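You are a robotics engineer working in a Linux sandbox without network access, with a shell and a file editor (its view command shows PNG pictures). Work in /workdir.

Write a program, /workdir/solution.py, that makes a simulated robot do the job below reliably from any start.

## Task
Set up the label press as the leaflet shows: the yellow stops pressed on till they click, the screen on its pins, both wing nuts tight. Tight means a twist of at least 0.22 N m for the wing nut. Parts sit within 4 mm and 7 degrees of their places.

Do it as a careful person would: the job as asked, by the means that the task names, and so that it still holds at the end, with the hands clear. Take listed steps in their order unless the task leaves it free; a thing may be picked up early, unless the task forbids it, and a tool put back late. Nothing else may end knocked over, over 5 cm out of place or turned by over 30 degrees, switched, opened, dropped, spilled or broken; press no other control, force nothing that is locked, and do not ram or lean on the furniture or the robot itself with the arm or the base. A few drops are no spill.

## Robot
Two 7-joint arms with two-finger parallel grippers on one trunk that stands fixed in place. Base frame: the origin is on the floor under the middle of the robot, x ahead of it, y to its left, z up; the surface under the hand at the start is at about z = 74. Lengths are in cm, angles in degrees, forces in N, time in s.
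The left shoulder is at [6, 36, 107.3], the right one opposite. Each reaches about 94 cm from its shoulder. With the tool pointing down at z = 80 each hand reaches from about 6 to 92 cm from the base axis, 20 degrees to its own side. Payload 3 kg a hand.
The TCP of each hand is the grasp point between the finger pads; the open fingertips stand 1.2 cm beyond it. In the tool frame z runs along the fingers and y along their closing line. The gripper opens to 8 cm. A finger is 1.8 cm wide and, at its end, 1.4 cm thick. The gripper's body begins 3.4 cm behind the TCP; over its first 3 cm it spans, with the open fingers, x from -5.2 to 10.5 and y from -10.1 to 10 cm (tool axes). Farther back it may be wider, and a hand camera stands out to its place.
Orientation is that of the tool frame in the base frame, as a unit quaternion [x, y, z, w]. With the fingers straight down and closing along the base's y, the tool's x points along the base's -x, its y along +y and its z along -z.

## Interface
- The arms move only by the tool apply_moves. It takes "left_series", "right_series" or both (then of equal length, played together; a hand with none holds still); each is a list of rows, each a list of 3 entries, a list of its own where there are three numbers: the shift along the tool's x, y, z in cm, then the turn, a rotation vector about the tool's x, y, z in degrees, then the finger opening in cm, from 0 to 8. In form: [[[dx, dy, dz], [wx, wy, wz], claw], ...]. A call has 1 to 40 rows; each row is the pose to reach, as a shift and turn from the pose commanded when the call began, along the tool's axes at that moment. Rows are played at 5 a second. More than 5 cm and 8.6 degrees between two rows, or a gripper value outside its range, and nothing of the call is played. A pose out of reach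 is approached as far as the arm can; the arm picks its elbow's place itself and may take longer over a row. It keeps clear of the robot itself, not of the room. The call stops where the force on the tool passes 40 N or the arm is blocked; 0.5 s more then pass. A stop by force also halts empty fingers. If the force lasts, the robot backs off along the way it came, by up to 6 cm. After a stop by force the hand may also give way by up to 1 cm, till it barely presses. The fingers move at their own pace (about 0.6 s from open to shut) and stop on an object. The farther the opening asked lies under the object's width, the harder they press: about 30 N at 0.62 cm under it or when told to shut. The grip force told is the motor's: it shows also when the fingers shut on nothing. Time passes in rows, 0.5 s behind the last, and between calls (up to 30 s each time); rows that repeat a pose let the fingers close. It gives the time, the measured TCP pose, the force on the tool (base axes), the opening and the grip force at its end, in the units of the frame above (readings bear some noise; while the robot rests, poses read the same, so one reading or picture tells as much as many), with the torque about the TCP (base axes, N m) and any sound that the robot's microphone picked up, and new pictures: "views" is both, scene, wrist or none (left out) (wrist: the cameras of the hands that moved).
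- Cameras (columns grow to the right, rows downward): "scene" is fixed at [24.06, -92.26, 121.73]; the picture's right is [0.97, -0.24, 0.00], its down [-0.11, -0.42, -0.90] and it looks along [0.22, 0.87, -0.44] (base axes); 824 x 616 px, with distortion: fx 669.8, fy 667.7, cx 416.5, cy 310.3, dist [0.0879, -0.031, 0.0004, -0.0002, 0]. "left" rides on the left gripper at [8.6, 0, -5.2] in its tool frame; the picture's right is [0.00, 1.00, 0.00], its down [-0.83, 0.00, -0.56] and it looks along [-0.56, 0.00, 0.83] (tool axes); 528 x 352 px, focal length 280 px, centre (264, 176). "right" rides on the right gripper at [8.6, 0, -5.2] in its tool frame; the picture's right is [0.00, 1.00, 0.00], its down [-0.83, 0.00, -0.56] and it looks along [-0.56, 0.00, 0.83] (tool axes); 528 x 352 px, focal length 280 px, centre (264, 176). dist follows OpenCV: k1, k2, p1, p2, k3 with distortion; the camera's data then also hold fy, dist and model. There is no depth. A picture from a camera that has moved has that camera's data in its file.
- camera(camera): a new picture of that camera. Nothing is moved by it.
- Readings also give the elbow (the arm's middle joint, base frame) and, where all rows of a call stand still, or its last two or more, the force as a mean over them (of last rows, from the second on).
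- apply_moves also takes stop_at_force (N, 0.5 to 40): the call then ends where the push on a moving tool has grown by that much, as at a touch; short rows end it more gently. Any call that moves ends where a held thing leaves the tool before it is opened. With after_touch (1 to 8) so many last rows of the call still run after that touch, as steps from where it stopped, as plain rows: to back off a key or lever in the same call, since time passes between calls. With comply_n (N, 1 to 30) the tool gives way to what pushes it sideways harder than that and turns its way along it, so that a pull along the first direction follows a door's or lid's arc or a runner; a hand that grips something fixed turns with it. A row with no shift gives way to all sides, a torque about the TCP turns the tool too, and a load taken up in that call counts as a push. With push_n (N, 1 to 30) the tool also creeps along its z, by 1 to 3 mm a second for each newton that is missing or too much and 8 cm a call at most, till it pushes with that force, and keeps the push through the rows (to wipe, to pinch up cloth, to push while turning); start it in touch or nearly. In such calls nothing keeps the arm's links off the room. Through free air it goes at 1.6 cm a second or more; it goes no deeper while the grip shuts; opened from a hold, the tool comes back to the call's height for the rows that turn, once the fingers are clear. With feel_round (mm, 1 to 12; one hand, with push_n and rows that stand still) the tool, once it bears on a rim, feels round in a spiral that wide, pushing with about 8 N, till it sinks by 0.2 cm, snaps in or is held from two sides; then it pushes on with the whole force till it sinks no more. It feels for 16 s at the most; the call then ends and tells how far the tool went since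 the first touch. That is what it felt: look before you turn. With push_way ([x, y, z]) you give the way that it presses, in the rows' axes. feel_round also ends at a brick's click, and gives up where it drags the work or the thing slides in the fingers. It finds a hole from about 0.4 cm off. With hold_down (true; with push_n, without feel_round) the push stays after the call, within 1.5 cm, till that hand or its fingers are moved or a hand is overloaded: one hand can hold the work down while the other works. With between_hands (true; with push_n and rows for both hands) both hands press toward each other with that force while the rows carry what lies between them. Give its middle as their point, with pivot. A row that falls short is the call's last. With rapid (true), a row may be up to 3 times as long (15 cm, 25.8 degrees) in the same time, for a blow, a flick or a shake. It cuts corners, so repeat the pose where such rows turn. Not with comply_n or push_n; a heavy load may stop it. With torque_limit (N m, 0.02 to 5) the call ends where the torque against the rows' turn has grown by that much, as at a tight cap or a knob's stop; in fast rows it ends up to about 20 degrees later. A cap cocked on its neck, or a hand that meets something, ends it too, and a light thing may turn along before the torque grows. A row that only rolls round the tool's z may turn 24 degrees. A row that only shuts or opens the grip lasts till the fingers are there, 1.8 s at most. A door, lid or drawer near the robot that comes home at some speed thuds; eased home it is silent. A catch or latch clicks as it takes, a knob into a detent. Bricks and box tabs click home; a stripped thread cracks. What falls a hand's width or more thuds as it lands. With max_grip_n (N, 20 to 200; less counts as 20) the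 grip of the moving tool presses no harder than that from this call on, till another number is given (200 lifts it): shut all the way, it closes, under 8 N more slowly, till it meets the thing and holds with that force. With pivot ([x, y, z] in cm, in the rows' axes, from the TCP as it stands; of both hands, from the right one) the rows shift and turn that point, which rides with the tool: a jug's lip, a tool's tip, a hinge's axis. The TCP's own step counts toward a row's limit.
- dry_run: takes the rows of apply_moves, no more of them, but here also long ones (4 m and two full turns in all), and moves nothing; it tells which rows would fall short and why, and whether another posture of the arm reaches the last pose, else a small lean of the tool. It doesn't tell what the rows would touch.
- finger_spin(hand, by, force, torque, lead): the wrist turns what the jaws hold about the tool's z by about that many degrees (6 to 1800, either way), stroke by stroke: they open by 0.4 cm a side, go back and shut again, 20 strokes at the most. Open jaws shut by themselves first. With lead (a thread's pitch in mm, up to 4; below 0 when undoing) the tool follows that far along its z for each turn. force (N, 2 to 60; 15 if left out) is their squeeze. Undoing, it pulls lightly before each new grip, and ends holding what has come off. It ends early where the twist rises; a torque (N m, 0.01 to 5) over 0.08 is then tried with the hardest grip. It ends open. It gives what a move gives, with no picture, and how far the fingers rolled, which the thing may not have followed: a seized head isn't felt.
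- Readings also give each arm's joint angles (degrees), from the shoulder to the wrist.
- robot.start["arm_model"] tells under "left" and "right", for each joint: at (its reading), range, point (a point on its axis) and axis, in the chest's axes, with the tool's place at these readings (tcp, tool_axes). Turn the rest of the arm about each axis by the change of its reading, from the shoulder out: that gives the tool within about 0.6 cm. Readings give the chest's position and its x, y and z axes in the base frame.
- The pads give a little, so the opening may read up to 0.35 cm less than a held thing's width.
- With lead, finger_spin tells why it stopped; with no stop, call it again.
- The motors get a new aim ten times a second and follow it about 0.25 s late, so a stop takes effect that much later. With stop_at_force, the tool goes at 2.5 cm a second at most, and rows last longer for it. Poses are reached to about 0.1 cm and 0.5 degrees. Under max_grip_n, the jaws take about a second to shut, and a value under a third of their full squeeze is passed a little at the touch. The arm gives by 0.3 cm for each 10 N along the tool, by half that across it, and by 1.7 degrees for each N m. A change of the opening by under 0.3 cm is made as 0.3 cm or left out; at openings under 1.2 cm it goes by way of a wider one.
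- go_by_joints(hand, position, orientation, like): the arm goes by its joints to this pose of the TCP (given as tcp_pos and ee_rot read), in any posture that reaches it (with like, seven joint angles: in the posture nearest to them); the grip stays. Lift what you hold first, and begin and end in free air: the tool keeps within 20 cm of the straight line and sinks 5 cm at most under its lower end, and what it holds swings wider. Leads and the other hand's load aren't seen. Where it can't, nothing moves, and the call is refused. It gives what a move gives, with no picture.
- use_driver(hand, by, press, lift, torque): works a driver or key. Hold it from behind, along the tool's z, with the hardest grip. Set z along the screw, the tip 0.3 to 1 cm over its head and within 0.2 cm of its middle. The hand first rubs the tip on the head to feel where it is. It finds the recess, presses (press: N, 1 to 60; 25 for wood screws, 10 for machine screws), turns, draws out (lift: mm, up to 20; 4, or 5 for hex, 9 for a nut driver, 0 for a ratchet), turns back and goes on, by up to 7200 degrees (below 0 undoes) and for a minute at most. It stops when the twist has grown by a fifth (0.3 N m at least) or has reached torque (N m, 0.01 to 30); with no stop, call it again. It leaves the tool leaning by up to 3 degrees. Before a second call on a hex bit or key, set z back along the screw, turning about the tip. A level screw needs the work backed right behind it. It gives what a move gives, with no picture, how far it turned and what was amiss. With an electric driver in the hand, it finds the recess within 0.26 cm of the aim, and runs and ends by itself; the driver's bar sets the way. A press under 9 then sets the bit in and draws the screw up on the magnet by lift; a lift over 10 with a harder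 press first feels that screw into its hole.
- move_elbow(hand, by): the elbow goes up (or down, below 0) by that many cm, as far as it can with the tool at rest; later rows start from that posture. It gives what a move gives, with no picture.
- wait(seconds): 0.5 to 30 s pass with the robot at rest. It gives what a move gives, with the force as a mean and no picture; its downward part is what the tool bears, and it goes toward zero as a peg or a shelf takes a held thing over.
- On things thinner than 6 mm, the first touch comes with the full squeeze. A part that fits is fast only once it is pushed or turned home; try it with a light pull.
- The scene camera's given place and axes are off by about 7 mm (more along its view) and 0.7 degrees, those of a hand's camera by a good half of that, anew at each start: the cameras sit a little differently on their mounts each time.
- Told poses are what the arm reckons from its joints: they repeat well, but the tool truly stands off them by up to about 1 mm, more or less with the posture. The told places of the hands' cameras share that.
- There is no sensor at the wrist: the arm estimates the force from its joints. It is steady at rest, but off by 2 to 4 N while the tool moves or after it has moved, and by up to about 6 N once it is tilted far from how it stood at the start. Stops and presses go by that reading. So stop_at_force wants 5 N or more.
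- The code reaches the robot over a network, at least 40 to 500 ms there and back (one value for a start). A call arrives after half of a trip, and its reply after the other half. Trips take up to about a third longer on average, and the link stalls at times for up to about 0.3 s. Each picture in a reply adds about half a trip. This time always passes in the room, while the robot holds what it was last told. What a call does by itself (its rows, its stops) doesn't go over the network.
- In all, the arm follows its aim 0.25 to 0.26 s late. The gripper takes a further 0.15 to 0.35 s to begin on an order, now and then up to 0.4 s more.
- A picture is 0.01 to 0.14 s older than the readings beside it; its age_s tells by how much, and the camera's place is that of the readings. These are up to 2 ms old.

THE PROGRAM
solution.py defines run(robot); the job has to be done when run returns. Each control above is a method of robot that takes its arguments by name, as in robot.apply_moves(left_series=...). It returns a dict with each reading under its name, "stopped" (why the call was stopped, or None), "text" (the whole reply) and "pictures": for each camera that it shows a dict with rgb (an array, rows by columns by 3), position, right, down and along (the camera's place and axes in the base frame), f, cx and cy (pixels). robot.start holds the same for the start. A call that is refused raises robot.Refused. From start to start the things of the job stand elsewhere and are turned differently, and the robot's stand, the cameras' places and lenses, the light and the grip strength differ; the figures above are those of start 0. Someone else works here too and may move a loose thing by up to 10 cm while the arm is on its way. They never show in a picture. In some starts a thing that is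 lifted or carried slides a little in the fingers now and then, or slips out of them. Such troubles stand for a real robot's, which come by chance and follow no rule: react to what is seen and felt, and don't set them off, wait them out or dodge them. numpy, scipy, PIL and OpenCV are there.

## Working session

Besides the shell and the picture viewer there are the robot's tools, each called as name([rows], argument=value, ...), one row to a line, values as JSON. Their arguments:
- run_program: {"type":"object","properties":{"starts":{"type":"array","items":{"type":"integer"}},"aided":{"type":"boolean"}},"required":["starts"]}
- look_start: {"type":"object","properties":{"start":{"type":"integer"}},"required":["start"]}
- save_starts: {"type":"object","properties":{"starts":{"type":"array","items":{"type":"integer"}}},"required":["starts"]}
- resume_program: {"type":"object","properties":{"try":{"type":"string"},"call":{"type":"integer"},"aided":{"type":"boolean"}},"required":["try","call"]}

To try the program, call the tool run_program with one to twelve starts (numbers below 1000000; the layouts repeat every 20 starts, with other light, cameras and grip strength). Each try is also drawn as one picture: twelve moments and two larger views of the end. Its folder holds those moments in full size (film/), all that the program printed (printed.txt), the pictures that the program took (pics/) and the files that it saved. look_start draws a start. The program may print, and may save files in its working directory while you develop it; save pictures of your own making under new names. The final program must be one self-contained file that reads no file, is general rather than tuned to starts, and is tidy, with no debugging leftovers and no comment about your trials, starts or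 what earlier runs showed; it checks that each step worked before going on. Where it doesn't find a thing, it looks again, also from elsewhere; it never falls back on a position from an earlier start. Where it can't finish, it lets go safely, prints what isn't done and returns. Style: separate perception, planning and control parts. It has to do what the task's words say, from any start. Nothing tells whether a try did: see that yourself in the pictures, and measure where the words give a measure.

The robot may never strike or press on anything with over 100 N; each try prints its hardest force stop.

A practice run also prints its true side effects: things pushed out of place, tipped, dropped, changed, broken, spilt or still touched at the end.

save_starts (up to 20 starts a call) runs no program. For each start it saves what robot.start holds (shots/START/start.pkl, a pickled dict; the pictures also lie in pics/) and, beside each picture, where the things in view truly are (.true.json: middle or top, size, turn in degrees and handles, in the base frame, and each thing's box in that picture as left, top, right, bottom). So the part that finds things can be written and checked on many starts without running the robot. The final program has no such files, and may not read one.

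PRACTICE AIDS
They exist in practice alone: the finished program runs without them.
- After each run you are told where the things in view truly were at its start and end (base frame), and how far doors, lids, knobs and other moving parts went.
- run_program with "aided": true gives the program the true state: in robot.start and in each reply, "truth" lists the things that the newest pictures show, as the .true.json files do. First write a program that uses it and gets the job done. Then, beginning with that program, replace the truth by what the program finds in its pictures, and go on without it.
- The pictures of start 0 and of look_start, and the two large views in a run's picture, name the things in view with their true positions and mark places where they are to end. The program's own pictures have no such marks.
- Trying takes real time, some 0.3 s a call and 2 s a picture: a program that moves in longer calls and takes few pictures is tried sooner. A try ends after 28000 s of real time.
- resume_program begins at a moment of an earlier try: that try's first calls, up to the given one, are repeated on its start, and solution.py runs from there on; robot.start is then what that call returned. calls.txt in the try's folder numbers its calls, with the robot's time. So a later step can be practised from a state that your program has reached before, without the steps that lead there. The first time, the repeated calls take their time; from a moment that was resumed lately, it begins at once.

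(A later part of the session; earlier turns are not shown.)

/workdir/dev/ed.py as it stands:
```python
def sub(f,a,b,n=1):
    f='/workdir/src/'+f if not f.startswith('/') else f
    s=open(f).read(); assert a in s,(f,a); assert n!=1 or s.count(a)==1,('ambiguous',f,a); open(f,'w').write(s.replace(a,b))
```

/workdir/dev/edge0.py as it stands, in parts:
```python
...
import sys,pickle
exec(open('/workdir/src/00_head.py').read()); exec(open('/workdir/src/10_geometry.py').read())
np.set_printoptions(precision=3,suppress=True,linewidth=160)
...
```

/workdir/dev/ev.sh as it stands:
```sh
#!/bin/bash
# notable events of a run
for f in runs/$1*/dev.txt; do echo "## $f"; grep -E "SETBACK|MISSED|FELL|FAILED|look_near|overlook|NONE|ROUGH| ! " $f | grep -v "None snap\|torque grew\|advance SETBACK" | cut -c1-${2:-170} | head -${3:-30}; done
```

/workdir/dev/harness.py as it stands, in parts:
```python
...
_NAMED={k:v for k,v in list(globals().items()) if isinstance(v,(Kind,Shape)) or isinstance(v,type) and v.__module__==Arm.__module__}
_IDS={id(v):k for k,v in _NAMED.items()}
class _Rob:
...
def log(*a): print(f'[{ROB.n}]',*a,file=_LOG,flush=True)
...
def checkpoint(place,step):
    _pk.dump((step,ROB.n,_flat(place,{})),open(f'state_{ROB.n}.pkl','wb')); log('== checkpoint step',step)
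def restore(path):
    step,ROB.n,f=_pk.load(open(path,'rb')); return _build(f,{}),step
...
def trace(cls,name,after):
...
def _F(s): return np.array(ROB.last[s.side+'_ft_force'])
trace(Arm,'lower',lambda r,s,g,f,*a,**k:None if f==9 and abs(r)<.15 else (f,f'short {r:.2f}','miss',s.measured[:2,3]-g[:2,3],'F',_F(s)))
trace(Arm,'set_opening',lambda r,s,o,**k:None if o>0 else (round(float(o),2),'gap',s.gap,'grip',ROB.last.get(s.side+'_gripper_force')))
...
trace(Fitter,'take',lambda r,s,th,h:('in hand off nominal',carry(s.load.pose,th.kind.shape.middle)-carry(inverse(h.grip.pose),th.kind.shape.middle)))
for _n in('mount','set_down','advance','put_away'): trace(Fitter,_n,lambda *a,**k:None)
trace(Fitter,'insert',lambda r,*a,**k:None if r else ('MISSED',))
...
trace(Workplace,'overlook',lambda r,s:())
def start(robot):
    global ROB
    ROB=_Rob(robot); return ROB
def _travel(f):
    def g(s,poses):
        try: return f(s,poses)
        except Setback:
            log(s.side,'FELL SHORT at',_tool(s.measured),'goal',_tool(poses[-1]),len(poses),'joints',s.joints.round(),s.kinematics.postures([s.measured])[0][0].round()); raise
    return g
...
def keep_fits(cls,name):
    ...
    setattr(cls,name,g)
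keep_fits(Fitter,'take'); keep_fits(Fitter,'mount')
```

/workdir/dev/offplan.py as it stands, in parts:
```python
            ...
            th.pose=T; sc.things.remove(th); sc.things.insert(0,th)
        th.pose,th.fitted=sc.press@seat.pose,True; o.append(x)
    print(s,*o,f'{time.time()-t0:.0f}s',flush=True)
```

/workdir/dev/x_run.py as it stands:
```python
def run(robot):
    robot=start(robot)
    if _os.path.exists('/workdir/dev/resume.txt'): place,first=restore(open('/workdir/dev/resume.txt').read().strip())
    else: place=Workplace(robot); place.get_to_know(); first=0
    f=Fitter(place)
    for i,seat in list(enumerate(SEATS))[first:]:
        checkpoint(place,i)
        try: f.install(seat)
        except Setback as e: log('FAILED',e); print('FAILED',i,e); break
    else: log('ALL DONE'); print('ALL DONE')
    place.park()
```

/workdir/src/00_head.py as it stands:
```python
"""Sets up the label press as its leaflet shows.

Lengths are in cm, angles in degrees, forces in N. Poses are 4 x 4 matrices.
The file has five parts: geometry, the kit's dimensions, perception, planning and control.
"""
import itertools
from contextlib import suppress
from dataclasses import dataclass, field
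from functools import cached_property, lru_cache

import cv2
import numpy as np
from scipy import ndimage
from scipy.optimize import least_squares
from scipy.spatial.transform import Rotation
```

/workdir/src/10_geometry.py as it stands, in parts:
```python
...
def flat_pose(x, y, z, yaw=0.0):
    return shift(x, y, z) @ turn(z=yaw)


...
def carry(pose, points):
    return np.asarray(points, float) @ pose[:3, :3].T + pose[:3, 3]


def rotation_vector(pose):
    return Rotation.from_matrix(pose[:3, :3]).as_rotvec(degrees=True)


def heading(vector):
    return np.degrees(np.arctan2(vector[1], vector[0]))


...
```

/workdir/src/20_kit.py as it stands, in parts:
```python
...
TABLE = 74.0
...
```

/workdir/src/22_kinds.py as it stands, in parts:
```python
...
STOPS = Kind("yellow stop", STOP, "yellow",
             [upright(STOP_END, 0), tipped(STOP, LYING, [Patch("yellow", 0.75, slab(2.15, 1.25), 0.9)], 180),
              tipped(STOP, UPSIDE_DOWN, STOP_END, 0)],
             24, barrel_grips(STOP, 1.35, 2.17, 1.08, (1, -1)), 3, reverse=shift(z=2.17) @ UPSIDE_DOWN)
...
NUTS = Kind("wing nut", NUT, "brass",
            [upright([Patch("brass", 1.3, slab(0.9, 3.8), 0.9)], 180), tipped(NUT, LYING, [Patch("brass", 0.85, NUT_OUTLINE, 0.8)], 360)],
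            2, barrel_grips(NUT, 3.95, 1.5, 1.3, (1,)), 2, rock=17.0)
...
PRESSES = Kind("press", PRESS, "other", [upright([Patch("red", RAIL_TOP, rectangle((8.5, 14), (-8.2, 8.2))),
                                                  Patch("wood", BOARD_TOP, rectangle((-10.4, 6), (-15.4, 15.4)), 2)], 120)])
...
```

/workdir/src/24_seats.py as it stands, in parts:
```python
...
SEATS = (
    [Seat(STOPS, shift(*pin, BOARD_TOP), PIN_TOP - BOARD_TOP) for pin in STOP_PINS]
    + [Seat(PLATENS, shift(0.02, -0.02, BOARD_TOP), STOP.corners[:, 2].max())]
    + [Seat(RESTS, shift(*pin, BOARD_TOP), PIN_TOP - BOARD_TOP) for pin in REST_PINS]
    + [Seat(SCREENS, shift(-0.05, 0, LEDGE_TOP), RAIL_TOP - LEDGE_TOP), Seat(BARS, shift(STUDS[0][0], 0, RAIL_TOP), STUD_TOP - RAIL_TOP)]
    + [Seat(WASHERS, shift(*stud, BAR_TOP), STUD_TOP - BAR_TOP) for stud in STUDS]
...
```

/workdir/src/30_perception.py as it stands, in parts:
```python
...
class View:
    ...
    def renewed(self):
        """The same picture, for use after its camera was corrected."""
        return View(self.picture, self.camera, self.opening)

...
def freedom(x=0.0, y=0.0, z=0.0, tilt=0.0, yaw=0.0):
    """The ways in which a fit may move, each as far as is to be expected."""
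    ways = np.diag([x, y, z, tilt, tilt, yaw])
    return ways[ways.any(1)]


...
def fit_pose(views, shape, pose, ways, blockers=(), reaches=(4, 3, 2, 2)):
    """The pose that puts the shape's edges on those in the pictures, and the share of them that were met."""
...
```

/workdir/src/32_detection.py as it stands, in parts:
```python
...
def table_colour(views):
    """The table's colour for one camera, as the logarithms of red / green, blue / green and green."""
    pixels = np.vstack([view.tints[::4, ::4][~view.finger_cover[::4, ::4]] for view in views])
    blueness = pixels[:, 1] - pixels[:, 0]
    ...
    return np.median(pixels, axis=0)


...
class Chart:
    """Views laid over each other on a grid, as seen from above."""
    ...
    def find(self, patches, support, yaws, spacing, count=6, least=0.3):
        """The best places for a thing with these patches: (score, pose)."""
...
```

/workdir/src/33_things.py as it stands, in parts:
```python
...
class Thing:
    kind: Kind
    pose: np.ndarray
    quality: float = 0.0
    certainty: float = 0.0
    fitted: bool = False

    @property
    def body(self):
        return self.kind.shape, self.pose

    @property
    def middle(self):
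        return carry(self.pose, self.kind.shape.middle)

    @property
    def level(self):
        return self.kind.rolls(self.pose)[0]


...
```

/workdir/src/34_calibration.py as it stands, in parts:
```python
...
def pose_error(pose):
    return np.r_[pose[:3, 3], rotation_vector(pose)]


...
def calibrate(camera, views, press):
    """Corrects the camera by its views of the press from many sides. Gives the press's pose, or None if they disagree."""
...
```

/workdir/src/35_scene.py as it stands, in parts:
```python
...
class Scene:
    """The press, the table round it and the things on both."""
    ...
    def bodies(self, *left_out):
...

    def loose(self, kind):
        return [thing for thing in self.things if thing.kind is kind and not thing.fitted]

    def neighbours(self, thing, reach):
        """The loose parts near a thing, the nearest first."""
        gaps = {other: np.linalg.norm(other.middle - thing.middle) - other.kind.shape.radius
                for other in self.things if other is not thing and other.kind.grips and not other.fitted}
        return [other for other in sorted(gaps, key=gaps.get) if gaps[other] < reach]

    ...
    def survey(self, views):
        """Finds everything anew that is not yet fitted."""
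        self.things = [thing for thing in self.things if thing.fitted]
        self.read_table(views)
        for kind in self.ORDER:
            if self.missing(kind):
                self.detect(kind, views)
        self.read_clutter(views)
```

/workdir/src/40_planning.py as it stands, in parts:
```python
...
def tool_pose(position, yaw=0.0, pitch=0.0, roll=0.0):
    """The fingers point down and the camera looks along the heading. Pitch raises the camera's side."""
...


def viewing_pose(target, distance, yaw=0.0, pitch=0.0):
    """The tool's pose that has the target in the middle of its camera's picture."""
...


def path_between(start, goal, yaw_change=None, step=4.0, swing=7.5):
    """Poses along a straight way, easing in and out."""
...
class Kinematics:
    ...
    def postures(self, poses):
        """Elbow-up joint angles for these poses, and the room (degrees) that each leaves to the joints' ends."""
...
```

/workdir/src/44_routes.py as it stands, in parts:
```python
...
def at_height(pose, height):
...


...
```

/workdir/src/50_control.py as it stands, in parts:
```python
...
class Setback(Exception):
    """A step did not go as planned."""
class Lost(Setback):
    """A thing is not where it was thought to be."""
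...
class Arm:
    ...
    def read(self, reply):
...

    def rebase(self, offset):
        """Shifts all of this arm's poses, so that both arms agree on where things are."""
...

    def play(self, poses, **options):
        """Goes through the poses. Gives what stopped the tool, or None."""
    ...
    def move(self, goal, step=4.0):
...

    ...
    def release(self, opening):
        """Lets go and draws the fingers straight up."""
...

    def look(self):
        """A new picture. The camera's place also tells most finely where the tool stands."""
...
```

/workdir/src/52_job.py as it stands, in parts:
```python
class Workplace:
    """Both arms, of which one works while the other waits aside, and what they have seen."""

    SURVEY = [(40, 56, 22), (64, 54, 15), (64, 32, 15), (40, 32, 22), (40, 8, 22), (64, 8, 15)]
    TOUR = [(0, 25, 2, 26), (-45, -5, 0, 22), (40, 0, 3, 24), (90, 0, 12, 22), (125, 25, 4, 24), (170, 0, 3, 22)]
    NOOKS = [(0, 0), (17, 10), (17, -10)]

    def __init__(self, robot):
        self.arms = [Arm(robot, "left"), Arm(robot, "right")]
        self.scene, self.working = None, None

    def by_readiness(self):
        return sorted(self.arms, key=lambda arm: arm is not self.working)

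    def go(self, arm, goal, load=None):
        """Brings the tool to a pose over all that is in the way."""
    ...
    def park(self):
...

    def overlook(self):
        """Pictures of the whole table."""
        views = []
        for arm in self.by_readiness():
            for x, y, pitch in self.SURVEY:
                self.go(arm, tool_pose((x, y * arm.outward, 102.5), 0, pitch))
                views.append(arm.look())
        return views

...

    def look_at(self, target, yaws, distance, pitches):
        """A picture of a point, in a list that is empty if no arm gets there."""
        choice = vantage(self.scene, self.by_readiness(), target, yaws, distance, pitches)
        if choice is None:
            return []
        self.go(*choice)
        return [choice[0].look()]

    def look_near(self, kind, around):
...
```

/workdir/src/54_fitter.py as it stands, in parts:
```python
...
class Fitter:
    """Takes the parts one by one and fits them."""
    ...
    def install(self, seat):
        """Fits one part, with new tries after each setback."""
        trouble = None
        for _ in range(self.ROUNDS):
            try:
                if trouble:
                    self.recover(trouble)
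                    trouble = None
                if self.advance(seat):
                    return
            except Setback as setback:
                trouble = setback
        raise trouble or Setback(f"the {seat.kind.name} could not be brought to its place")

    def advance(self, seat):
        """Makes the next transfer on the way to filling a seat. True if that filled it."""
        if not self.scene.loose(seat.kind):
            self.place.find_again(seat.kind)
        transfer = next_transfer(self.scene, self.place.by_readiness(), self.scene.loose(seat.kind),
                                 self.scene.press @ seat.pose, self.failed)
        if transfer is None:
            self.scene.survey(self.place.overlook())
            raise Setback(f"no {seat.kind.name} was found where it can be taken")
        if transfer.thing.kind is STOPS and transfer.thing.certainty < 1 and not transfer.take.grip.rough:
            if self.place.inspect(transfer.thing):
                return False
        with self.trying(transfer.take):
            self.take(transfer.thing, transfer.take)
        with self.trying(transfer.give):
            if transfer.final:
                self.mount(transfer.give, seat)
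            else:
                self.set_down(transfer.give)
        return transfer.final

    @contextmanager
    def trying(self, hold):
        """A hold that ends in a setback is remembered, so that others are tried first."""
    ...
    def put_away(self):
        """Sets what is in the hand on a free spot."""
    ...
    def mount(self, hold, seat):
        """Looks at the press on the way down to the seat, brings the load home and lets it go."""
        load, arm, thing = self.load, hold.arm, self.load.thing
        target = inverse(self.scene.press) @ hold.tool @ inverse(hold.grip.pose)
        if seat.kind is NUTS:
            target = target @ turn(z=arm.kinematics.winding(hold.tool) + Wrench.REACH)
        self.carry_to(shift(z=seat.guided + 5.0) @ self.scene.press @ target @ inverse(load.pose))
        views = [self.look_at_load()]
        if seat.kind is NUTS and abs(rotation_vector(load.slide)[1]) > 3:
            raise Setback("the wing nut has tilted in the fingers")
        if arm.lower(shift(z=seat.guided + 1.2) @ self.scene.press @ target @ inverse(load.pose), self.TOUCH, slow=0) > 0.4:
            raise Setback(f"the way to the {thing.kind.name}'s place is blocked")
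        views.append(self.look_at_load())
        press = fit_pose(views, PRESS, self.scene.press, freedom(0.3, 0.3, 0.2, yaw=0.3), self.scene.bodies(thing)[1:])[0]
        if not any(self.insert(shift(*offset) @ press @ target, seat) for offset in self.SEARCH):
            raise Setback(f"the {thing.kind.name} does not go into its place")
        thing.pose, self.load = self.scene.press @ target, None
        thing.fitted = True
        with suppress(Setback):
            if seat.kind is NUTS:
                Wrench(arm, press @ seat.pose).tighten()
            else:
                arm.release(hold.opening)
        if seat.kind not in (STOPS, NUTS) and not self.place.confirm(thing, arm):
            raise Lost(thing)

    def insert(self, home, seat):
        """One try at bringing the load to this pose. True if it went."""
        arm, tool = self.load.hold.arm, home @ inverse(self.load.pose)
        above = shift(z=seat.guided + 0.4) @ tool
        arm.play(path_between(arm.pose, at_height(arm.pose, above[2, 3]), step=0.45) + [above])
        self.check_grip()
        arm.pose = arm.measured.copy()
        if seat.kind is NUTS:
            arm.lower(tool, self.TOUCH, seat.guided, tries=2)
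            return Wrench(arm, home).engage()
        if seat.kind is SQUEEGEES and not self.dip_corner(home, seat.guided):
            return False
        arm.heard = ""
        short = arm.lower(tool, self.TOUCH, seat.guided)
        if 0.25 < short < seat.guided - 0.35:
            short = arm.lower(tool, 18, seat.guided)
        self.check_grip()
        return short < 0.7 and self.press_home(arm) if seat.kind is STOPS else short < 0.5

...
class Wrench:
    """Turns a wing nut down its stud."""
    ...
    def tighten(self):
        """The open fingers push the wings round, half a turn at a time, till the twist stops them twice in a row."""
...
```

```bash
cd /workdir && cat > /tmp/e.py <<'E'
exec(open('/workdir/dev/ed.py').read())
sub('00_head.py','import suppress','import contextmanager, suppress')
sub('33_things.py','    fitted: bool = False\n','    seat: Seat = None\n')
sub('35_scene.py','thing.kind is kind and not thing.fitted]','thing.kind is kind and not thing.seat]')
sub('35_scene.py','other.kind.grips and not other.fitted}','other.kind.grips and not other.seat}')
sub('35_scene.py','for thing in self.things if thing.fitted]','for thing in self.things if thing.seat]')
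sub('35_scene.py','    def neighbours(self','''    def occupant(self, seat):
        return next((thing for thing in self.things if thing.seat is seat), None)

    def neighbours(self''')
sub('54_fitter.py','''                if self.advance(seat):
                    return
''','''                if self.scene.occupant(seat):
                    return self.finish(self.scene.occupant(seat))
                self.advance(seat)
''')
sub('54_fitter.py','''filling a seat. True if that filled it."""''','''filling a seat."""''')
sub('54_fitter.py','''                return False
        with self.trying(transfer.take)''','''                return
        with self.trying(transfer.take)''')
sub('54_fitter.py','''        return transfer.final
''','''
    def finish(self, part):
        """A stop has clicked by now. A nut is yet to be tightened, and any other part to be seen in its place."""
        if part.kind is NUTS:
            Wrench(self.place.working, part.pose).tighten()
        elif part.kind is not STOPS and not self.place.confirm(part):
            raise Lost(part)
''')
sub('54_fitter.py','''        thing.pose, self.load = self.scene.press @ target, None
        thing.fitted = True
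        with suppress(Setback):
            if seat.kind is NUTS:
                Wrench(arm, press @ seat.pose).tighten()
            else:
                arm.release(hold.opening)
        if seat.kind not in (STOPS, NUTS) and not self.place.confirm(thing, arm):
            raise Lost(thing)
''','''        thing.pose, thing.seat, self.load = self.scene.press @ target, seat, None
        if seat.kind is not NUTS:
            arm.release(hold.opening)
''')
sub('54_fitter.py','''        arm.play(path_between(arm.pose, at_height(arm.pose, above[2, 3]), step=0.45) + [above])
''','''        clear = at_height(arm.pose, above[2, 3])
        arm.play(path_between(arm.pose, clear, step=0.45) + path_between(clear, above))
''')
sub('54_fitter.py','''the way down to the seat, brings the load home and lets it go."""''','''the way down to the seat, and brings the load home."""''')
s=open('/workdir/src/52_job.py').read()
a=s.index('    def overlook('); b=s.index('    def look_at(')
s=s[:a]+'''    def look_from(self, arm, pose):
        """A picture from a pose, in a list that is empty if the arm does not get there."""
        try:
            self.go(arm, pose)
        except Setback:
            return []
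        return [arm.look()]

    def overlook(self):
        """Pictures of the whole table, at other angles than the last time."""
        yaw = next(self.swings)
        return [view for arm in self.by_readiness() for x, y, pitch in self.SURVEY
                for view in self.look_from(arm, tool_pose((x, y * arm.outward, 102.5), yaw, pitch))]

    def tour(self, arm, press, swing):
        """Pictures of the press from many sides."""
        views = []
        for yaw, pitch, ahead, distance in self.TOUR:
            poses = [viewing_pose(carry(press, (ahead, aside * arm.outward, 2)), distance, swing - arm.outward * yaw, pitch * share)
                     for aside in (0, 4, 8, 12) for share in (1, 0.4, 0)]
            poses = [pose for pose, room in zip(poses, arm.kinematics.postures(poses)[1]) if room > 8]
            views += self.look_from(arm, poses[0]) if poses else []
        return views

    def find_press(self):
        """The press's rough pose, and the pictures that it was found in."""
        views = []
        for _ in self.SWINGS:
            views += self.overlook()
            for arm in self.arms:
                arm.camera.table_colour = table_colour([view for view in views if view.camera is arm.camera])
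            found = Chart(views, (20, -45), (100, 45), 0.5).find(PRESSES.stances[0].patches, TABLE, np.arange(-45, 46, 3), 20)
            if found:
                return found[0][1], views
        raise Setback("the press is not in sight")

    def adjust(self, arm):
        """Corrects an arm's camera by the press. Gives the press's pose as that arm reckons it."""
        views = []
        for swing in self.SWINGS:
            views += self.tour(arm, self.scene.press, swing)
            pose = calibrate(arm.camera, views, self.scene.press)
            if pose is not None:
                return pose
            arm.camera.correction = np.eye(4)
        raise Setback("the pictures of the press do not agree")

    def get_to_know(self):
        """Finds the press, corrects both cameras by it, and finds all the rest."""
        for arm in self.arms:
            self.working = arm
            arm.move(at_height(arm.pose, 104))
            self.park()
        press, views = self.find_press()
        self.scene = Scene(press)
        self.scene.survey(views)
        sightings = {arm: self.adjust(arm) for arm in self.by_readiness()}
        mean = sum(sightings.values()) / 2
        self.scene = Scene(flat_pose(*mean[:2, 3], TABLE, heading(mean[:, 0])))
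        for arm, pose in sightings.items():
            arm.rebase(self.scene.press[:3, 3] - pose[:3, 3])
        self.scene.survey([view.renewed() for view in views])

'''+s[b:]
s=s.replace('''        if choice is None:
            return []
        self.go(*choice)
        return [choice[0].look()]
''','''        return self.look_from(*choice) if choice else []
''')
s=s.replace('''    NOOKS = [(0, 0), (17, 10), (17, -10)]
''','''    NOOKS = [(0, 0), (17, 10), (17, -10)]
    SWINGS = (0, 20, -20)
''').replace('''        self.scene, self.working = None, None
''','''        self.scene, self.working, self.overlooks = None, None, 0
''').replace('''        yaw = next(self.swings)
''','''        yaw = self.SWINGS[self.overlooks % len(self.SWINGS)]
        self.overlooks += 1
''')
s+='''
    def confirm(self, part):
        """True if a part is seen where it was put: from where the hand is, or else from either side."""
        def shown(views):
            pose, quality = fit_pose(views, part.kind.shape, part.pose, freedom(0.2, 0.2), self.scene.bodies(part), (5, 3, 2, 2))
            return quality > 0.42 and np.linalg.norm(pose[:3, 3] - part.pose[:3, 3]) < 0.5

        return shown([self.working.look()]) or any(
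            shown(self.look_at(part.middle, yaw + np.array([0, 30, -30]), 16 + part.kind.shape.radius, (10, 0))) for yaw in (60, -60))
'''
open('/workdir/src/52_job.py','w').write(s)
open('/workdir/src/58_run.py','w').write('''

def run(robot):
    place, fitter, left = Workplace(robot), None, list(SEATS)
    try:
        place.get_to_know()
        fitter = Fitter(place)
        while left:
            fitter.install(left[0])
            left.pop(0)
        print("The press is set up.")
    except Setback as setback:
        print(f"Stopped, as {setback}. Not done: {', '.join(seat.kind.name for seat in left)}.")
    for _ in range(3):
        with suppress(Setback):
            if fitter and fitter.load:
                fitter.put_away()
            place.park()
''')
h=open('/workdir/dev/harness.py').read()
h=h.replace("_IDS={id(v):k for k,v in _NAMED.items()}","_NAMED.update({f'seat{i}':s for i,s in enumerate(SEATS)})\n_IDS={id(v):k for k,v in _NAMED.items()}")
h=h.replace("None if f==9 and abs(r)<.15 else","None if k.get('slow')==0 and abs(r)<.15 else")
h=h.replace("for _n in('mount','set_down','advance','put_away')","for _n in('mount','set_down','finish','put_away')")
h=h.replace("def start(robot):","""trace(None,'slide_between',lambda r,*a:None if np.allclose(r,np.eye(4)) else ('SLID',r[:3,3],rotation_vector(r)[1].round(1)))
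trace(Workplace,'confirm',lambda r,s,p:(r,'VETO'*(not r),[(round(x[4][1],2),(x[4][0]-x[3])[:2,3]) for x in _FITS]))
trace(Workplace,'adjust',lambda r,s,a:(a.side,pose_error(a.camera.correction)))
trace(Wrench,'engage',lambda r,s:(r,'MISSED'*(not r)))
trace(Wrench,'stroke',lambda r,s,*a:(r,s.arm.joints.round()) if r else None)
trace(Wrench,'tighten',lambda r,s:())
def start(robot):""")
h=h.replace("keep_fits(Fitter,'take');","keep_fits(Workplace,'confirm'); keep_fits(Fitter,'take');")
h=h.replace("log(s.side,'FELL SHORT at'","log(ROB.last['text'][:300].replace('\\n',' ')); log(s.side,'FELL SHORT at'")
open('/workdir/dev/harness.py','w').write(h)
open('/workdir/dev/x_run.py','w').write('''_run=run
_install=Fitter.install
def _inst(s,seat):
    checkpoint(s.place,[x is seat for x in SEATS].index(True))
    try: _install(s,seat)
    except Setback as e: log('FAILED',e); raise
Fitter.install=_inst
def run(robot):
    robot=start(robot)
    if _os.path.exists('/workdir/dev/resume.txt'):
        place,first=restore(open('/workdir/dev/resume.txt').read().strip())
        f=Fitter(place)
        for seat in SEATS[first:]: f.install(seat)
        place.park(); print('done')
    else: _run(robot)
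    log('END',f'cpu {_time.process_time():.0f}')
''')
E
python3 /tmp/e.py; sed -i 's/th.pose,th.fitted=sc.press@seat.pose,True/th.pose,th.seat=sc.press@seat.pose,seat/' dev/offplan.py; sed -i 's/SETBACK|MISSED|/SETBACK|MISSED|SLID|VETO|/' dev/ev.sh; grep -n "fitted" src/*.py; python3 dev/build.py dev/harness.py dev/x_run.py; ls /tmp/scene*.pkl | wc -l; (python3 dev/offplan.py 0 1 2 3 4 5 6 7 8 9 > /tmp/o1.txt 2>&1 &  python3 dev/offplan.py 10 11 12 13 14 15 16 17 18 19 > /tmp/o2.txt 2>&1; wait); cat /tmp/o1.txt /tmp/o2.txt
```

```text
src/20_kit.py:59:# A part's frame lies under its middle as it stands when fitted.
src/33_things.py:55:    """A thing that rests on something level, fitted to the views."""
src/35_scene.py:113:        """Finds everything anew that is not yet fitted."""
20
0 sto:L20L\L sto:L19L/L sto:NONE[17. -1.] pla:L res:L res:L18 scr:L bar:R10>10 was:R was:R nut:R/17>8R\R nut:L/17L12 cou:R11 cou:L12 pot:L squ:R 51s
1 sto:RR\R sto:RR\R sto:R15R/R pla:L res:L res:R scr:L bar:R was:R was:R nut:R\R nut:RR/R cou:L cou:R pot:L squ:R 24s
2 sto:RR/R sto:RR/R sto:R12R\R pla:L res:L res:R scr:L bar:R was:R was:R nut:RR\R nut:RR\R cou:R cou:R pot:L squ:R 39s
3 sto:R\R sto:R/R sto:R\R pla:L/12>8L res:L res:L25 scr:L7 bar:R was:R was:R nut:R\9R nut:R21R\R cou:L cou:L pot:L squ:R 25s
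4 sto:R\R7 sto:RR/R sto:~R/26>12RR/R pla:L res:R/R res:R scr:L bar:R was:R was:R nut:L/12L nut:~RRR\R cou:L cou:R pot:L/11>8R squ:R\R\>79 41s
5 sto:L12R\R sto:R11R/R sto:RR/>7R pla:L res:L res:R scr:L bar:R was:R was:R nut:RR/R nut:~L/10>7L/L cou:L cou:R pot:L/9>8L8 squ:R 30s
6 sto:RR\R sto:R/7R sto:R/L pla:L res:R res:R scr:L bar:R was:R was:R nut:R\8L nut:RR\L cou:L cou:L pot:L squ:R 19s
7 sto:R9R\R sto:RR/R sto:R/23R pla:L res:R res:R scr:L bar:R was:R was:R nut:RR\R nut:R/10R cou:L cou:L pot:L/11>8L squ:R 20s
8 sto:R\15R sto:R\R sto:R\8R pla:L res:R res:R scr:L bar:R was:R was:R nut:R12R/R nut:~LLL\L cou:L cou:L pot:L squ:R8 16s
9 sto:RR\R sto:R\R sto:R\R pla:L res:R res:R14 scr:L bar:R was:R was:R nut:R/R nut:~L7R/R cou:R cou:R pot:L squ:R 16s
10 sto:R/10>8R\R sto:R/15>11R/R sto:~RRR/R pla:L res:R res:R scr:L bar:R was:R was:R nut:R/19>10L nut:R/R cou:L cou:R pot:L12 squ:R 47s
11 sto:R\9R sto:R/R sto:~R18RR/R pla:L res:R res:R scr:R bar:R was:R was:R nut:RR/R nut:R\R cou:R cou:R pot:L/9>8L squ:R 20s
12 sto:RR\R sto:RR\R sto:~LLL\L pla:L res:R res:L scr:L bar:R was:R was:R nut:R/R nut:RR/R cou:L cou:L pot:L squ:R 27s
13 sto:R11R\R sto:RR\R sto:R9R/R pla:L res:R res:R scr:L bar:R was:R was:R nut:RR/R nut:~LLL\R cou:R cou:R pot:L squ:R\9R\>79 40s
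14 sto:RR/R sto:R/R sto:RR/R pla:L res:R res:R11 scr:L bar:R was:R was:R nut:RR\R nut:R\7R cou:L cou:L pot:R squ:R 21s
15 sto:R18R\R sto:RR\R sto:RR\R pla:L res:L res:R scr:L bar:R was:R was:R nut:R/R nut:~RRR/R cou:L cou:L pot:L/9>8L squ:NONE[ 20. -47.] 25s
16 sto:RL\8L sto:RR/R sto:R/R pla:L res:R res:R scr:L bar:R10>10 was:R was:R nut:R28>8R/R nut:~RR\R cou:L8 cou:R pot:R squ:R 24s
17 sto:RR\R sto:R\7R sto:R22>8R/R pla:L res:R res:R scr:L bar:R was:R was:R nut:R/R nut:R\R cou:R cou:L pot:L squ:R/15>33 32s
18 sto:RR/R sto:R\12R sto:R\R pla:L res:L res:R scr:L bar:R was:R was:R nut:L/16>11L\L nut:L\11L cou:R cou:L8 pot:L13 squ:R/12>33 38s
19 sto:R\R sto:R/R sto:R\R pla:L res:R9 res:R scr:L bar:R was:R was:R nut:R\R nut:~L8L\R cou:R cou:R/13>8R pot:L squ:R 17s
```

run_program(starts=[22,26,24], aided=true)

```text
start 22: the program ran to its end; ended at 2157 s after 896 calls; force stops 3, the hardest at 40 N; side effects: none; picture: runs/024_start22/film.png
truly, at the start (base frame, cm): white platen middle [57.4, 39.9, 75.0], turned -66.0 degrees; rubber screen rest middle [39.3, -12.1, 75.1], turned -94.0 degrees; rubber screen rest middle [59.0, -63.2, 75.1], turned -57.0 degrees; printing screen middle [64.6, 19.7, 75.0], turned -86.0 degrees; clamp bar middle [64.2, -38.4, 75.5], turned -89.0 degrees; thick washer middle [62.8, -49.6, 75.3], turned -89.0 degrees; counterweight middle [39.1, 2.4, 74.6], turned 121.0 degrees; thick washer middle [62.9, -55.0, 75.3], turned -89.0 degrees; counterweight middle [39.6, 11.9, 74.6], turned 47.0 degrees; squeegee middle [43.8, -48.0, 77.0], turned 104.0 degrees; ink pot middle [47.8, 26.3, 76.8], turned -167.0 degrees; yellow lay stop middle [53.2, -30.5, 74.7], turned -170.0 degrees; yellow lay stop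 middle [37.6, -29.1, 74.7], turned -61.0 degrees; yellow lay stop middle [65.1, -60.9, 74.7], turned 158.0 degrees; wing nut middle [39.6, -54.6, 74.7], turned 46.0 degrees; wing nut middle [46.3, -57.9, 74.7], turned 178.0 degrees
truly, at the end (base frame, cm): rubber screen rest middle [44.0, -7.9, 76.6], turned -94.0 degrees; rubber screen rest middle [44.1, -18.0, 76.6], turned -57.0 degrees; printing screen middle [52.0, -13.0, 78.8], turned -90.0 degrees; clamp bar middle [62.0, -13.0, 80.1], turned 90.0 degrees; thick washer middle [62.0, -8.0, 80.5], turned 178.0 degrees; counterweight middle [68.6, -12.9, 80.4], turned 121.0 degrees; thick washer middle [62.0, -17.9, 80.5], turned -90.0 degrees; counterweight middle [68.6, -13.0, 79.2], turned 48.0 degrees; squeegee middle [50.9, -25.5, 78.9], turned 91.0 degrees; ink pot middle [50.9, -0.8, 78.3], turned 117.0 degrees; wing nut middle [62.0, -18.0, 81.7], turned -176.0 degrees; wing nut middle [62.0, -8.0, 81.7], turned 22.0 degrees; slotted block middle [52.5, -51.3, 75.5], turned -90.0 degrees; ribbed rest middle [64.2, -43.9, 74.6], turned -89.0 degrees
The press is set up.

start 26: the program crashed; ended at 1346 s after 542 calls; force stops 0; side effects: none; picture: runs/024_start26/film.png
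truly, at the start (base frame, cm): white platen middle [79.9, 53.8, 75.0], turned -79.0 degrees; rubber screen rest middle [63.7, -13.1, 75.1], turned 111.0 degrees; rubber screen rest middle [48.4, -34.0, 75.1], turned 174.0 degrees; printing screen middle [63.6, 36.0, 75.0], turned -13.0 degrees; clamp bar middle [72.2, -20.9, 75.5], turned -79.0 degrees; thick washer middle [72.8, -32.1, 75.3], turned -79.0 degrees; counterweight middle [43.0, 17.0, 74.6], turned 141.0 degrees; thick washer middle [73.8, -37.4, 75.3], turned -79.0 degrees; counterweight middle [49.1, 30.4, 74.6], turned -104.0 degrees; squeegee middle [58.6, -44.2, 77.0], turned 36.0 degrees; ink pot middle [44.7, 43.4, 76.8], turned 168.0 degrees; yellow lay stop middle [52.6, -18.6, 74.7], turned 14.0 degrees; yellow lay stop middle [47.2, -15.1, 74.7], turned 16.0 degrees; yellow lay stop middle [55.1, -13.6, 74.7], turned 45.0 degrees; wing nut middle [62.9, -19.6, 74.7], turned 97.0 degrees; wing nut middle [48.1, -38.0, 74.7], turned 1.0 degrees
truly, at the end (base frame, cm): rubber screen rest middle [49.0, 2.0, 76.6], turned 72.0 degrees; printing screen middle [57.0, 7.2, 78.8], turned -91.0 degrees; clamp bar middle [67.0, 6.9, 80.1], turned 90.0 degrees; thick washer middle [67.0, 12.0, 80.5], turned 0.0 degrees; counterweight middle [43.0, 17.0, 74.6], turned 141.0 degrees; thick washer middle [67.0, 2.0, 80.5], turned -90.0 degrees; squeegee middle [58.6, -44.2, 77.0], turned 36.0 degrees; wing nut middle [67.0, 12.0, 81.7], turned 69.0 degrees; wing nut middle [53.8, -17.9, 75.0], turned -129.0 degrees; slotted block middle [57.5, -31.5, 75.5], turned -90.0 degrees; ribbed rest middle [73.0, -26.4, 74.6], turned -80.0 degrees; hinged press rail middle [68.6, 7.0, 78.5], turned to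 -0.0 degrees (shut 0.0, open 35.0)
truly, parts that move: hinged press rail turns from 0 (shut) to 35 (open) degrees: -0 at the start, -0 to -0 on the way, -0 at the end
Traceback (most recent call last):
  File "solution.py", line 2167, in run
    else: _run(robot)
          ~~~~^^^^^^^
  File "solution.py", line 2041, in run
    fitter.install(left[0])
    ~~~~~~~~~~~~~~^^^^^^^^^
  File "solution.py", line 2157, in _inst
    try: _install(s,seat)
         ~~~~~~~~^^^^^^^^
  File "solution.py", line 1778, in install
    self.recover(trouble)
    ~~~~~~~~~~~~^^^^^^^^^
  File "solution.py", line 1831, in recover
    self.place.find_again(lost.thing.kind, lost.around)
    ~~~~~~~~~~~~~~~~~~~~~^^^^^^^^^^^^^^^^^^^^^^^^^^^^^^
  File "solution.py", line 1713, in find_again
    self.scene.survey(self.overlook())
    ~~~~~~~~~~~~~~~~~^^^^^^^^^^^^^^^^^
  File "solution.py", line 1022, in survey
    self.read_table(views)
    ~~~~~~~~~~~~~~~^^^^^^^
  File "solution.py", line 986, in read_table
    bare = (chart.layer("table", TABLE)[0] > 0.6).astype(np.uint8)
           ^^^^^^^^^^^^^^^^^^^^^^^^^^^^^^^^^^^^^^^^^^^^^
AttributeError: 'bool' object has no attribute 'astype'

start 24: the program ran to its end; ended at 1124 s after 470 calls; force stops 0; side effects: none; picture: runs/024_start24/film.png
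truly, at the start (base frame, cm): white platen middle [53.5, 39.3, 75.0], turned 152.0 degrees; rubber screen rest middle [63.2, -41.5, 75.1], turned -12.0 degrees; rubber screen rest middle [29.5, -29.1, 75.1], turned 131.0 degrees; printing screen middle [49.6, 15.3, 75.0], turned -89.0 degrees; clamp bar middle [53.9, -35.9, 75.5], turned -86.0 degrees; thick washer middle [53.2, -47.2, 75.3], turned -86.0 degrees; counterweight middle [28.5, -1.9, 74.6], turned 91.0 degrees; thick washer middle [53.6, -52.6, 75.3], turned -86.0 degrees; counterweight middle [35.8, 17.2, 74.6], turned -72.0 degrees; squeegee middle [59.7, -57.7, 74.9], turned 85.0 degrees; ink pot middle [34.3, 31.5, 76.8], turned -161.0 degrees; yellow lay stop middle [36.3, -53.4, 74.7], turned 69.0 degrees; yellow lay stop middle [58.1, -19.1, 74.7], turned -74.0 degrees; yellow lay stop middle [63.8, -36.8, 74.7], turned 113.0 degrees; wing nut middle [29.2, -21.5, 74.7], turned -98.0 degrees; wing nut middle [45.3, -25.0, 74.7], turned -49.0 degrees
truly, at the end (base frame, cm): white platen middle [53.5, 39.3, 75.0], turned 152.0 degrees; rubber screen rest middle [63.2, -41.5, 75.1], turned -12.0 degrees; rubber screen rest middle [29.5, -29.1, 75.1], turned 131.0 degrees; printing screen middle [49.6, 15.3, 75.0], turned -89.0 degrees; clamp bar middle [53.9, -35.9, 75.5], turned -86.0 degrees; thick washer middle [53.2, -47.2, 75.3], turned -86.0 degrees; counterweight middle [28.5, -1.9, 74.6], turned 91.0 degrees; thick washer middle [53.6, -52.6, 75.3], turned -86.0 degrees; counterweight middle [35.8, 17.2, 74.6], turned -72.0 degrees; squeegee middle [59.7, -57.7, 74.9], turned 85.0 degrees; ink pot middle [34.3, 31.5, 76.8], turned -161.0 degrees; yellow lay stop middle [41.9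, -32.0, 75.1], turned -87.0 degrees; yellow lay stop middle [39.0, -4.3, 76.6], turned 118.0 degrees; yellow lay stop middle [45.0, -4.3, 76.6], turned 133.0 degrees; wing nut middle [29.2, -21.5, 74.7], turned -98.0 degrees; wing nut middle [45.3, -25.0, 74.7], turned -49.0 degrees
Stopped, as the right arm did not get through. Not done: yellow stop, platen, rubber rest, rubber rest, screen, clamp bar, washer, washer, wing nut, wing nut, counterweight, counterweight, ink pot, squeegee.
```

```bash
cd /workdir; dev/ev.sh 024 210 36
```

```text
## runs/024_start22/dev.txt
[29] overlook
[103]   ! apply_moves stopped in row 16 (right hand): the force on the tool changed by as much as was asked; the commanded pose now lies on the row's li snap
[153]   ! apply_moves stopped in row 16 (right hand): the force on the tool changed by as much as was asked; the commanded pose now lies on the row's li snap
[201]   ! apply_moves stopped in row 16 (right hand): the force on the tool changed by as much as was asked; the commanded pose now lies on the row's li snap
[268] slide_between SLID [0.  0.  0.2] 1.6
[270] slide_between SLID [0.  0.  0.2] 1.6
[361] take SETBACK the wing nut is not where it was
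[365] look_near wing nut [ 53.89 -63.42  74.64] True [array([ 46.31, -58.1 ,  74.75]), array([ 52.18, -63.15,  74.75])]
[373]   ! apply_moves stopped in row 1 (right hand): the force on the tool passed its limit at 40 N (the readings are from after the stop); the commande 
[376] take SETBACK the wing nut is not where it was
[380] look_near wing nut [ 46.33 -57.9   74.64] True [array([ 52.18, -63.15,  74.75]), array([ 46.37, -58.14,  74.75])]
[391] take SETBACK the wing nut is not where it was
[395] look_near wing nut [ 52.17 -63.23  74.79] True [array([ 46.37, -58.14,  74.75]), array([ 50.79, -62.49,  74.75])]
[419]   ! apply_moves stopped in row 1 (right hand): the force on the tool passed its limit at 40 N (the readings are from after the stop); the commande 
[422] take SETBACK the wing nut is not where it was
[426] look_near wing nut [ 42.13 -61.05  74.7 ] True [array([ 50.79, -62.49,  74.75]), array([ 44.15, -57.  ,  75.05])]
[438] take SETBACK the wing nut is not where it was
[442] look_near wing nut [ 50.78 -62.54  74.63] True [array([ 44.15, -57.  ,  75.05]), array([ 51.13, -60.52,  74.75])]
[523] take SETBACK the wing nut is not where it was
[529] look_near wing nut [ 51.35 -60.31  74.65] True [array([ 49.46, -56.52,  74.75])]
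[546] recheck SETBACK the wing nut is not where it was
[546] take SETBACK the wing nut is not where it was
[550] look_near wing nut [ 52.1  -37.04  74.75] True [array([ 52.13, -36.94,  74.75])]
[592] slide_between SLID [-0.01  0.    0.52] -23.0
[594] set_down SETBACK the spot for the wing nut is taken
[599] slide_between SLID [-0.01 -0.    0.51] -22.6
[614] take SETBACK the wing nut is not where it was
[618] look_near wing nut [ 52.16 -37.42  74.67] True [array([ 54.57, -37.55,  74.75])]
[640]   ! apply_moves stopped in row 1 (right hand): the force on the tool passed its limit at 40 N (the readings are from after the stop); the commande 
[643] take SETBACK the wing nut is not where it was
[648] look_near wing nut [ 55.9  -63.08  74.7 ] True [array([ 58.97, -62.61,  74.75])]
[658] take SETBACK the wing nut is not where it was
[663] look_near wing nut [ 58.98 -62.62  74.7 ] True [array([ 57.99, -59.56,  74.75])]
[691] take SETBACK the wing nut is not where it was
[695] look_near wing nut [ 70.08 -65.07  74.72] True [array([ 73.94, -63.59,  74.75])]
[697] recheck SETBACK the wing nut is not where it was
## runs/024_start24/dev.txt
[29] overlook
[66]   ! apply_moves stopped in row 40 (right hand): the held thing left the tool; the commanded pose is now the measured one 
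[66] right FELL SHORT at [ 40.7 -32.6  81.8] yaw -45 pitch -0 goal [ 40.7 -32.7  81.9] yaw -45 pitch 53 53 joints [ 47.   4. -38. 164.  12.  12.  42.] [  6.   3.  -0. 165.  -0.  12.  51.]
[67] set_down SETBACK the yellow stop is not where it was
[72] look_near yellow stop [ 40.73 -32.58  75.  ] True [array([ 58.07, -19.16,  74.68]), array([ 63.84, -36.88,  74.68]), array([ 33.98, -24.76,  74.68])]
[120]   ! apply_moves stopped in row 15 (right hand): the force on the tool changed by as much as was asked; the commanded pose now lies on the row's li snap
[123] next_transfer yellow stop ROUGH right [ 58.8 -19.3  75.4] yaw -15 pitch 20 c32 -> [ 70.8 -44.2  75.4] yaw -15 pitch 20 c12 
[132] slide_between SLID [-0.07 -0.    0.57] -14.4
[135] set_down SETBACK the spot for the yellow stop is taken
[137] slide_between SLID [-0.08  0.    0.6 ] -14.9
[141] next_transfer yellow stop ROUGH right [ 58.9 -19.4  75.4] yaw -15 pitch 20 c26 -> [ 63.9 -32.8  75.4] yaw -105 pitch 20 c13 
[143] recheck SETBACK the yellow stop is not where it was
[143] take SETBACK the yellow stop is not where it was
[147] look_near yellow stop [ 58.15 -19.21  74.68] True [array([ 33.98, -24.76,  74.68]), array([ 58.75, -19.84,  74.68])]
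[154] take SETBACK the yellow stop lies turned another way
[198] insert MISSED
[201] insert MISSED
[204] insert MISSED
[207] insert MISSED
[210] insert MISSED
[214]   ! apply_moves stopped in row 14 (right hand): the force on the tool changed by as much as was asked; the commanded pose now lies on the row's li snap
[217] next_transfer yellow stop ROUGH right [ 34.  -24.7  75.7] yaw 90 pitch 20 c21 -> [ 46.1 -38.   75.7] yaw -30 pitch 20 c10 
[274] right FELL SHORT at [36.7 -8.9 83.1] yaw -0 pitch -1 goal [36.7 -8.  83.5] yaw -0 pitch -0 15 joints [  27.   28.   19.  121.  164.  -33. -123.] [ 41.   7.  -0. 155.   0.  17.  41.]
[275] mount SETBACK the right arm did not get through
[276] right FELL SHORT at [37.4 -9.6 82.9] yaw -0 pitch -1 goal [ 64.  -32.   81.9] yaw -0 pitch -0 17 joints [  25.   28.   19.  121.  164.  -32. -124.] [ 40.   8.  -0. 155.   1.  17.  40.]
[277] set_down SETBACK the right arm did not get through
[277] put_away SETBACK the right arm did not get through
[278] right FELL SHORT at [ 38.2 -10.5  82.7] yaw 1 pitch -0 goal [ 64.  -32.   81.9] yaw 30 pitch -0 17 joints [  24.   29.   19.  120.  163.  -33. -126.] [ 39.   8.  -0. 154.  -0.  17.  38.]
[279] set_down SETBACK the right arm did not get through
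[279] put_away SETBACK the right arm did not get through
[282] right FELL SHORT at [ 43.8 -55.2  81.8] yaw 1 pitch -1 goal [ 44.  -56.   81.9] yaw 1 pitch -0 20 joints [ -40.   31.   18.  117.  163.  -33. -192.] [-27.  11.  -0. 152.   0.  16. -28.]
[283] set_down SETBACK the right arm did not get through
[283] put_away SETBACK the right arm did not get through
[284] right FELL SHORT at [ 43.7 -55.6  81.8] yaw -17 pitch -1 goal [ 44.  -56.   81.9] yaw -29 pitch -0 9 joints [ -39.   31.   16.  117.  165.  -33. -176.] [-27.  11.  -0. 152.  -0.  16. -10.]
[285] set_down SETBACK the right arm did not get through
[285] put_away SETBACK the right arm did not get through
## runs/024_start26/dev.txt
[29] overlook
[93] insert MISSED
[96] insert MISSED
[99] insert MISSED
[102] insert MISSED
[105] insert MISSED
[159] insert MISSED
[162] insert MISSED
[165] insert MISSED
[168] insert MISSED
[171] insert MISSED
[278]   ! apply_moves stopped in row 7 (left hand): the held thing left the tool; the commanded pose is now the measured one 
[278] left FELL SHORT at [57.2 37.3 85.1] yaw 77 pitch -0 goal [57.  13.5 86.6] yaw -0 pitch -0 21 joints [ 15.  17. -16. 135.   8.  29.  70.] [ -1.  16.  -0. 135.  -1.  29.  76.]
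[279] mount SETBACK the screen is not where it was
[283] look_near screen [57.25 37.3  75.  ] True [array([60.2 , 36.79, 75.  ])]
[292] slide_between SLID [ 0.01 -0.    0.69] 0.5
[294] slide_between SLID [-0.   -0.   -0.44] -16.0
[299] insert MISSED
[303] insert MISSED
[308] insert MISSED
[312] insert MISSED
[316] insert MISSED
[322] insert MISSED
[326] insert MISSED
[330] insert MISSED
[507] take SETBACK the wing nut is not where it was
[513] look_near wing nut [ 53.14 -17.1   74.72] True [array([ 53.63, -17.2 ,  74.75])]
[524] right FELL SHORT at [ 54.2 -17.8  78.3] yaw -147 pitch 0 goal [ 55.7 -17.5  81.9] yaw 150 pitch -33 37 joints [ 95.  74. -73. 126.  87.  66. 119.] [  21.   26.   -0.  133.   -0.   20. -192.]
[525] set_down SETBACK the right arm did not get through
[526]   ! apply_moves stopped in row 3 (right hand): the held thing left the tool; the commanded pose is now the measured one 
[526] right FELL SHORT at [ 54.2 -17.8  78.3] yaw -147 pitch -0 goal [ 46.6 -25.7  81.9] yaw 63 pitch -35 34 joints [ 95.  76. -74. 126.  87.  69. 119.] [  21.   26.   -0.  133.   -0.   21. -193.]
[527] set_down SETBACK the wing nut is not where it was
[527] put_away SETBACK the wing nut is not where it was
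[528] right FELL SHORT at [ 54.2 -17.7  78.6] yaw -147 pitch 0 goal [ 54.7 -17.8  97.2] yaw -0 pitch 25 41 joints [ 97.  81. -76. 126.  91.  73. 119.] [  21.   26.   -0.  133.   -0.   21. -192.]
[529] right FELL SHORT at [ 54.1 -17.8  78.7] yaw -147 pitch 0 goal [ 54.4 -17.2  97.2] yaw 70 pitch 25 32 joints [ 96.  78. -75. 126.  89.  71. 118.] [  21.   26.    0.  133.    1.   21. -193.]
[530] right FELL SHORT at [ 54.2 -17.8  78.7] yaw -147 pitch -0 goal [ 54.4 -18.3  97.2] yaw -70 pitch 25 50 joints [ 97.  80. -76. 126.  90.  73. 119.] [  21.   26.   -0.  133.   -0.   21. -193.]
```

```bash
cd /workdir && show(){ awk -v a=$2 -v b=$3 '{n=substr($1,2)+0} n>=a && n<=b' runs/$1/dev.txt | cut -c1-${4:-170}; }; declare -f show > dev/show.sh; show 024_start26 50 112; echo; show 024_start26 150 177; echo; show 024_start24 190 214
```

```text
[55] elbow [   5.   32.   24.  106.  -17.   46. -133.]
[56] adjust left [-0.36 -0.03 -0.28  0.08 -0.24  0.26]
[56] == checkpoint step 0
[56] next_transfer yellow stop  right [ 52.8 -19.4  75.6] yaw -76 pitch 52 c7 -> [ 53.8 -21.3  75.9] yaw 165 pitch -33 c4 
[58] recheck yellow stop q 0.87 cert 2.8 [ 52.53 -18.7   74.68] [52.6, -18.6, 74.7]
[62] elbow [ -5. -21. -26. 145. -11.  54. -22.]
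[64] elbow [ -8.  28.  13. 128.  60.  55.  32.]
[65] recheck yellow stop q 0.89 cert 2.8 [ 52.56 -18.66  74.68] [52.6, -18.6, 74.7]
[68] lower 8.0 short 0.06 miss [ 0.06 -0.05] F [-1.3  2.8  0.8]
[69] set_opening 0.0 gap 1.33 grip 20.9
[70] take in hand off nominal [0.   0.   0.02]
[73] elbow [   6.   31.    7.  114.   12.   66. -160.]
[75] lower 8.0 short 0.16 miss [-0.01  0.04] F [-3.4 -0.5  6.9]
[78] next_transfer yellow stop  right [ 53.1 -21.   75.9] yaw 0 pitch -0 c0 -> [60.  10.7 77.4] yaw -45 pitch 0 c2 FINAL
[80] elbow [ 39.  20. -19. 138.  16.  25.   6.]
[81] recheck yellow stop q 0.82 cert 5.8 [ 53.23 -21.12  75.09] [53.3, -21.1, 75.1]
[84] lower 8.0 short 0.03 miss [-0.02 -0.05] F [-0.2 -0.6  0.5]
[85] set_opening 0.0 gap 1.31 grip 20.9
[86] take in hand off nominal [ 0.01 -0.   -0.01]
[93] lower 8.0 short 0.98 miss [0.   0.09] F [-0.5 -0.2  1.1]
[93] insert MISSED
[96] lower 8.0 short 1.04 miss [0.07 0.02] F [-0.9 -0.3 -0.2]
[96] insert MISSED
[99] lower 8.0 short 1.05 miss [0.02 0.03] F [0.2 0.3 3.3]
[99] insert MISSED
[102] lower 8.0 short 1.04 miss [0.05 0.06] F [-1.1 -0.2  1.3]
[102] insert MISSED
[105] lower 8.0 short 1.02 miss [0.01 0.04] F [-0.6 -0.7  0. ]
[105] insert MISSED
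[109] lower 8.0 short 0.60 miss [0.07 0.13] F [ 4.6  2.1 -1.1]
[110] lower 18 short 0.20 miss [0.07 0.13] F [2.  3.1 3.8]
[111]   ! apply_moves None snap
[111] lower 28 short 1.24 miss [0.1  0.17] F [-1.8 -2.5 23.6]

[150] lower 8.0 short -0.01 miss [0.04 0.04] F [ 0.  -1.8  0.7]
[151] set_opening 0.0 gap 1.33 grip 21.2
[152] take in hand off nominal [-0.01  0.   -0.1 ]
[159] lower 8.0 short 0.96 miss [ 0.02 -0.  ] F [-1.8  0.8  0. ]
[159] insert MISSED
[162] lower 8.0 short 1.06 miss [0.01 0.06] F [-0.9 -0.4  0.5]
[162] insert MISSED
[165] lower 8.0 short 1.05 miss [-0.04  0.05] F [-0.9  1.4  2.4]
[165] insert MISSED
[168] lower 8.0 short 1.03 miss [0.   0.05] F [ 0.7 -0.2  1.9]
[168] insert MISSED
[171] lower 8.0 short 1.02 miss [0.01 0.07] F [ 0.1 -0.2  1.8]
[171] insert MISSED
[175] lower 8.0 short 0.16 miss [0.06 0.13] F [3.9 1.9 2.2]
[176]   ! apply_moves None snap
[176] lower 28 short 0.95 miss [0.12 0.15] F [-4.5 -2.7 18.2]

[190] set_opening 0.0 gap 1.3 grip 23.8
[191] take in hand off nominal [ 0.08  0.   -0.03]
[198] lower 8.0 short 0.97 miss [0.   0.07] F [ 1.1  2.3 -0.5]
[198] insert MISSED
[201] lower 8.0 short 1.06 miss [0.02 0.04] F [ 0.4  1.3 -2.8]
[201] insert MISSED
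[204] lower 8.0 short 1.04 miss [ 0.01 -0.01] F [ 1.5  0.2 -1.8]
[204] insert MISSED
[207] lower 8.0 short 1.05 miss [-0.02 -0.04] F [ 0.2  0.  -0.5]
[207] insert MISSED
[210] lower 8.0 short 1.03 miss [-0.03  0.09] F [ 1.7 -1.1 -0.1]
[210] insert MISSED
[213] lower 8.0 short 0.13 miss [0.1  0.09] F [3.3 4.8 1.6]
[214]   ! apply_moves stopped in row 14 (right hand): the force on the tool changed by as much as was asked; the commanded pose now lies on the row's li snap
[214] lower 28 short 1.24 miss [0.11 0.12] F [2.9 3.3 0.3]
```

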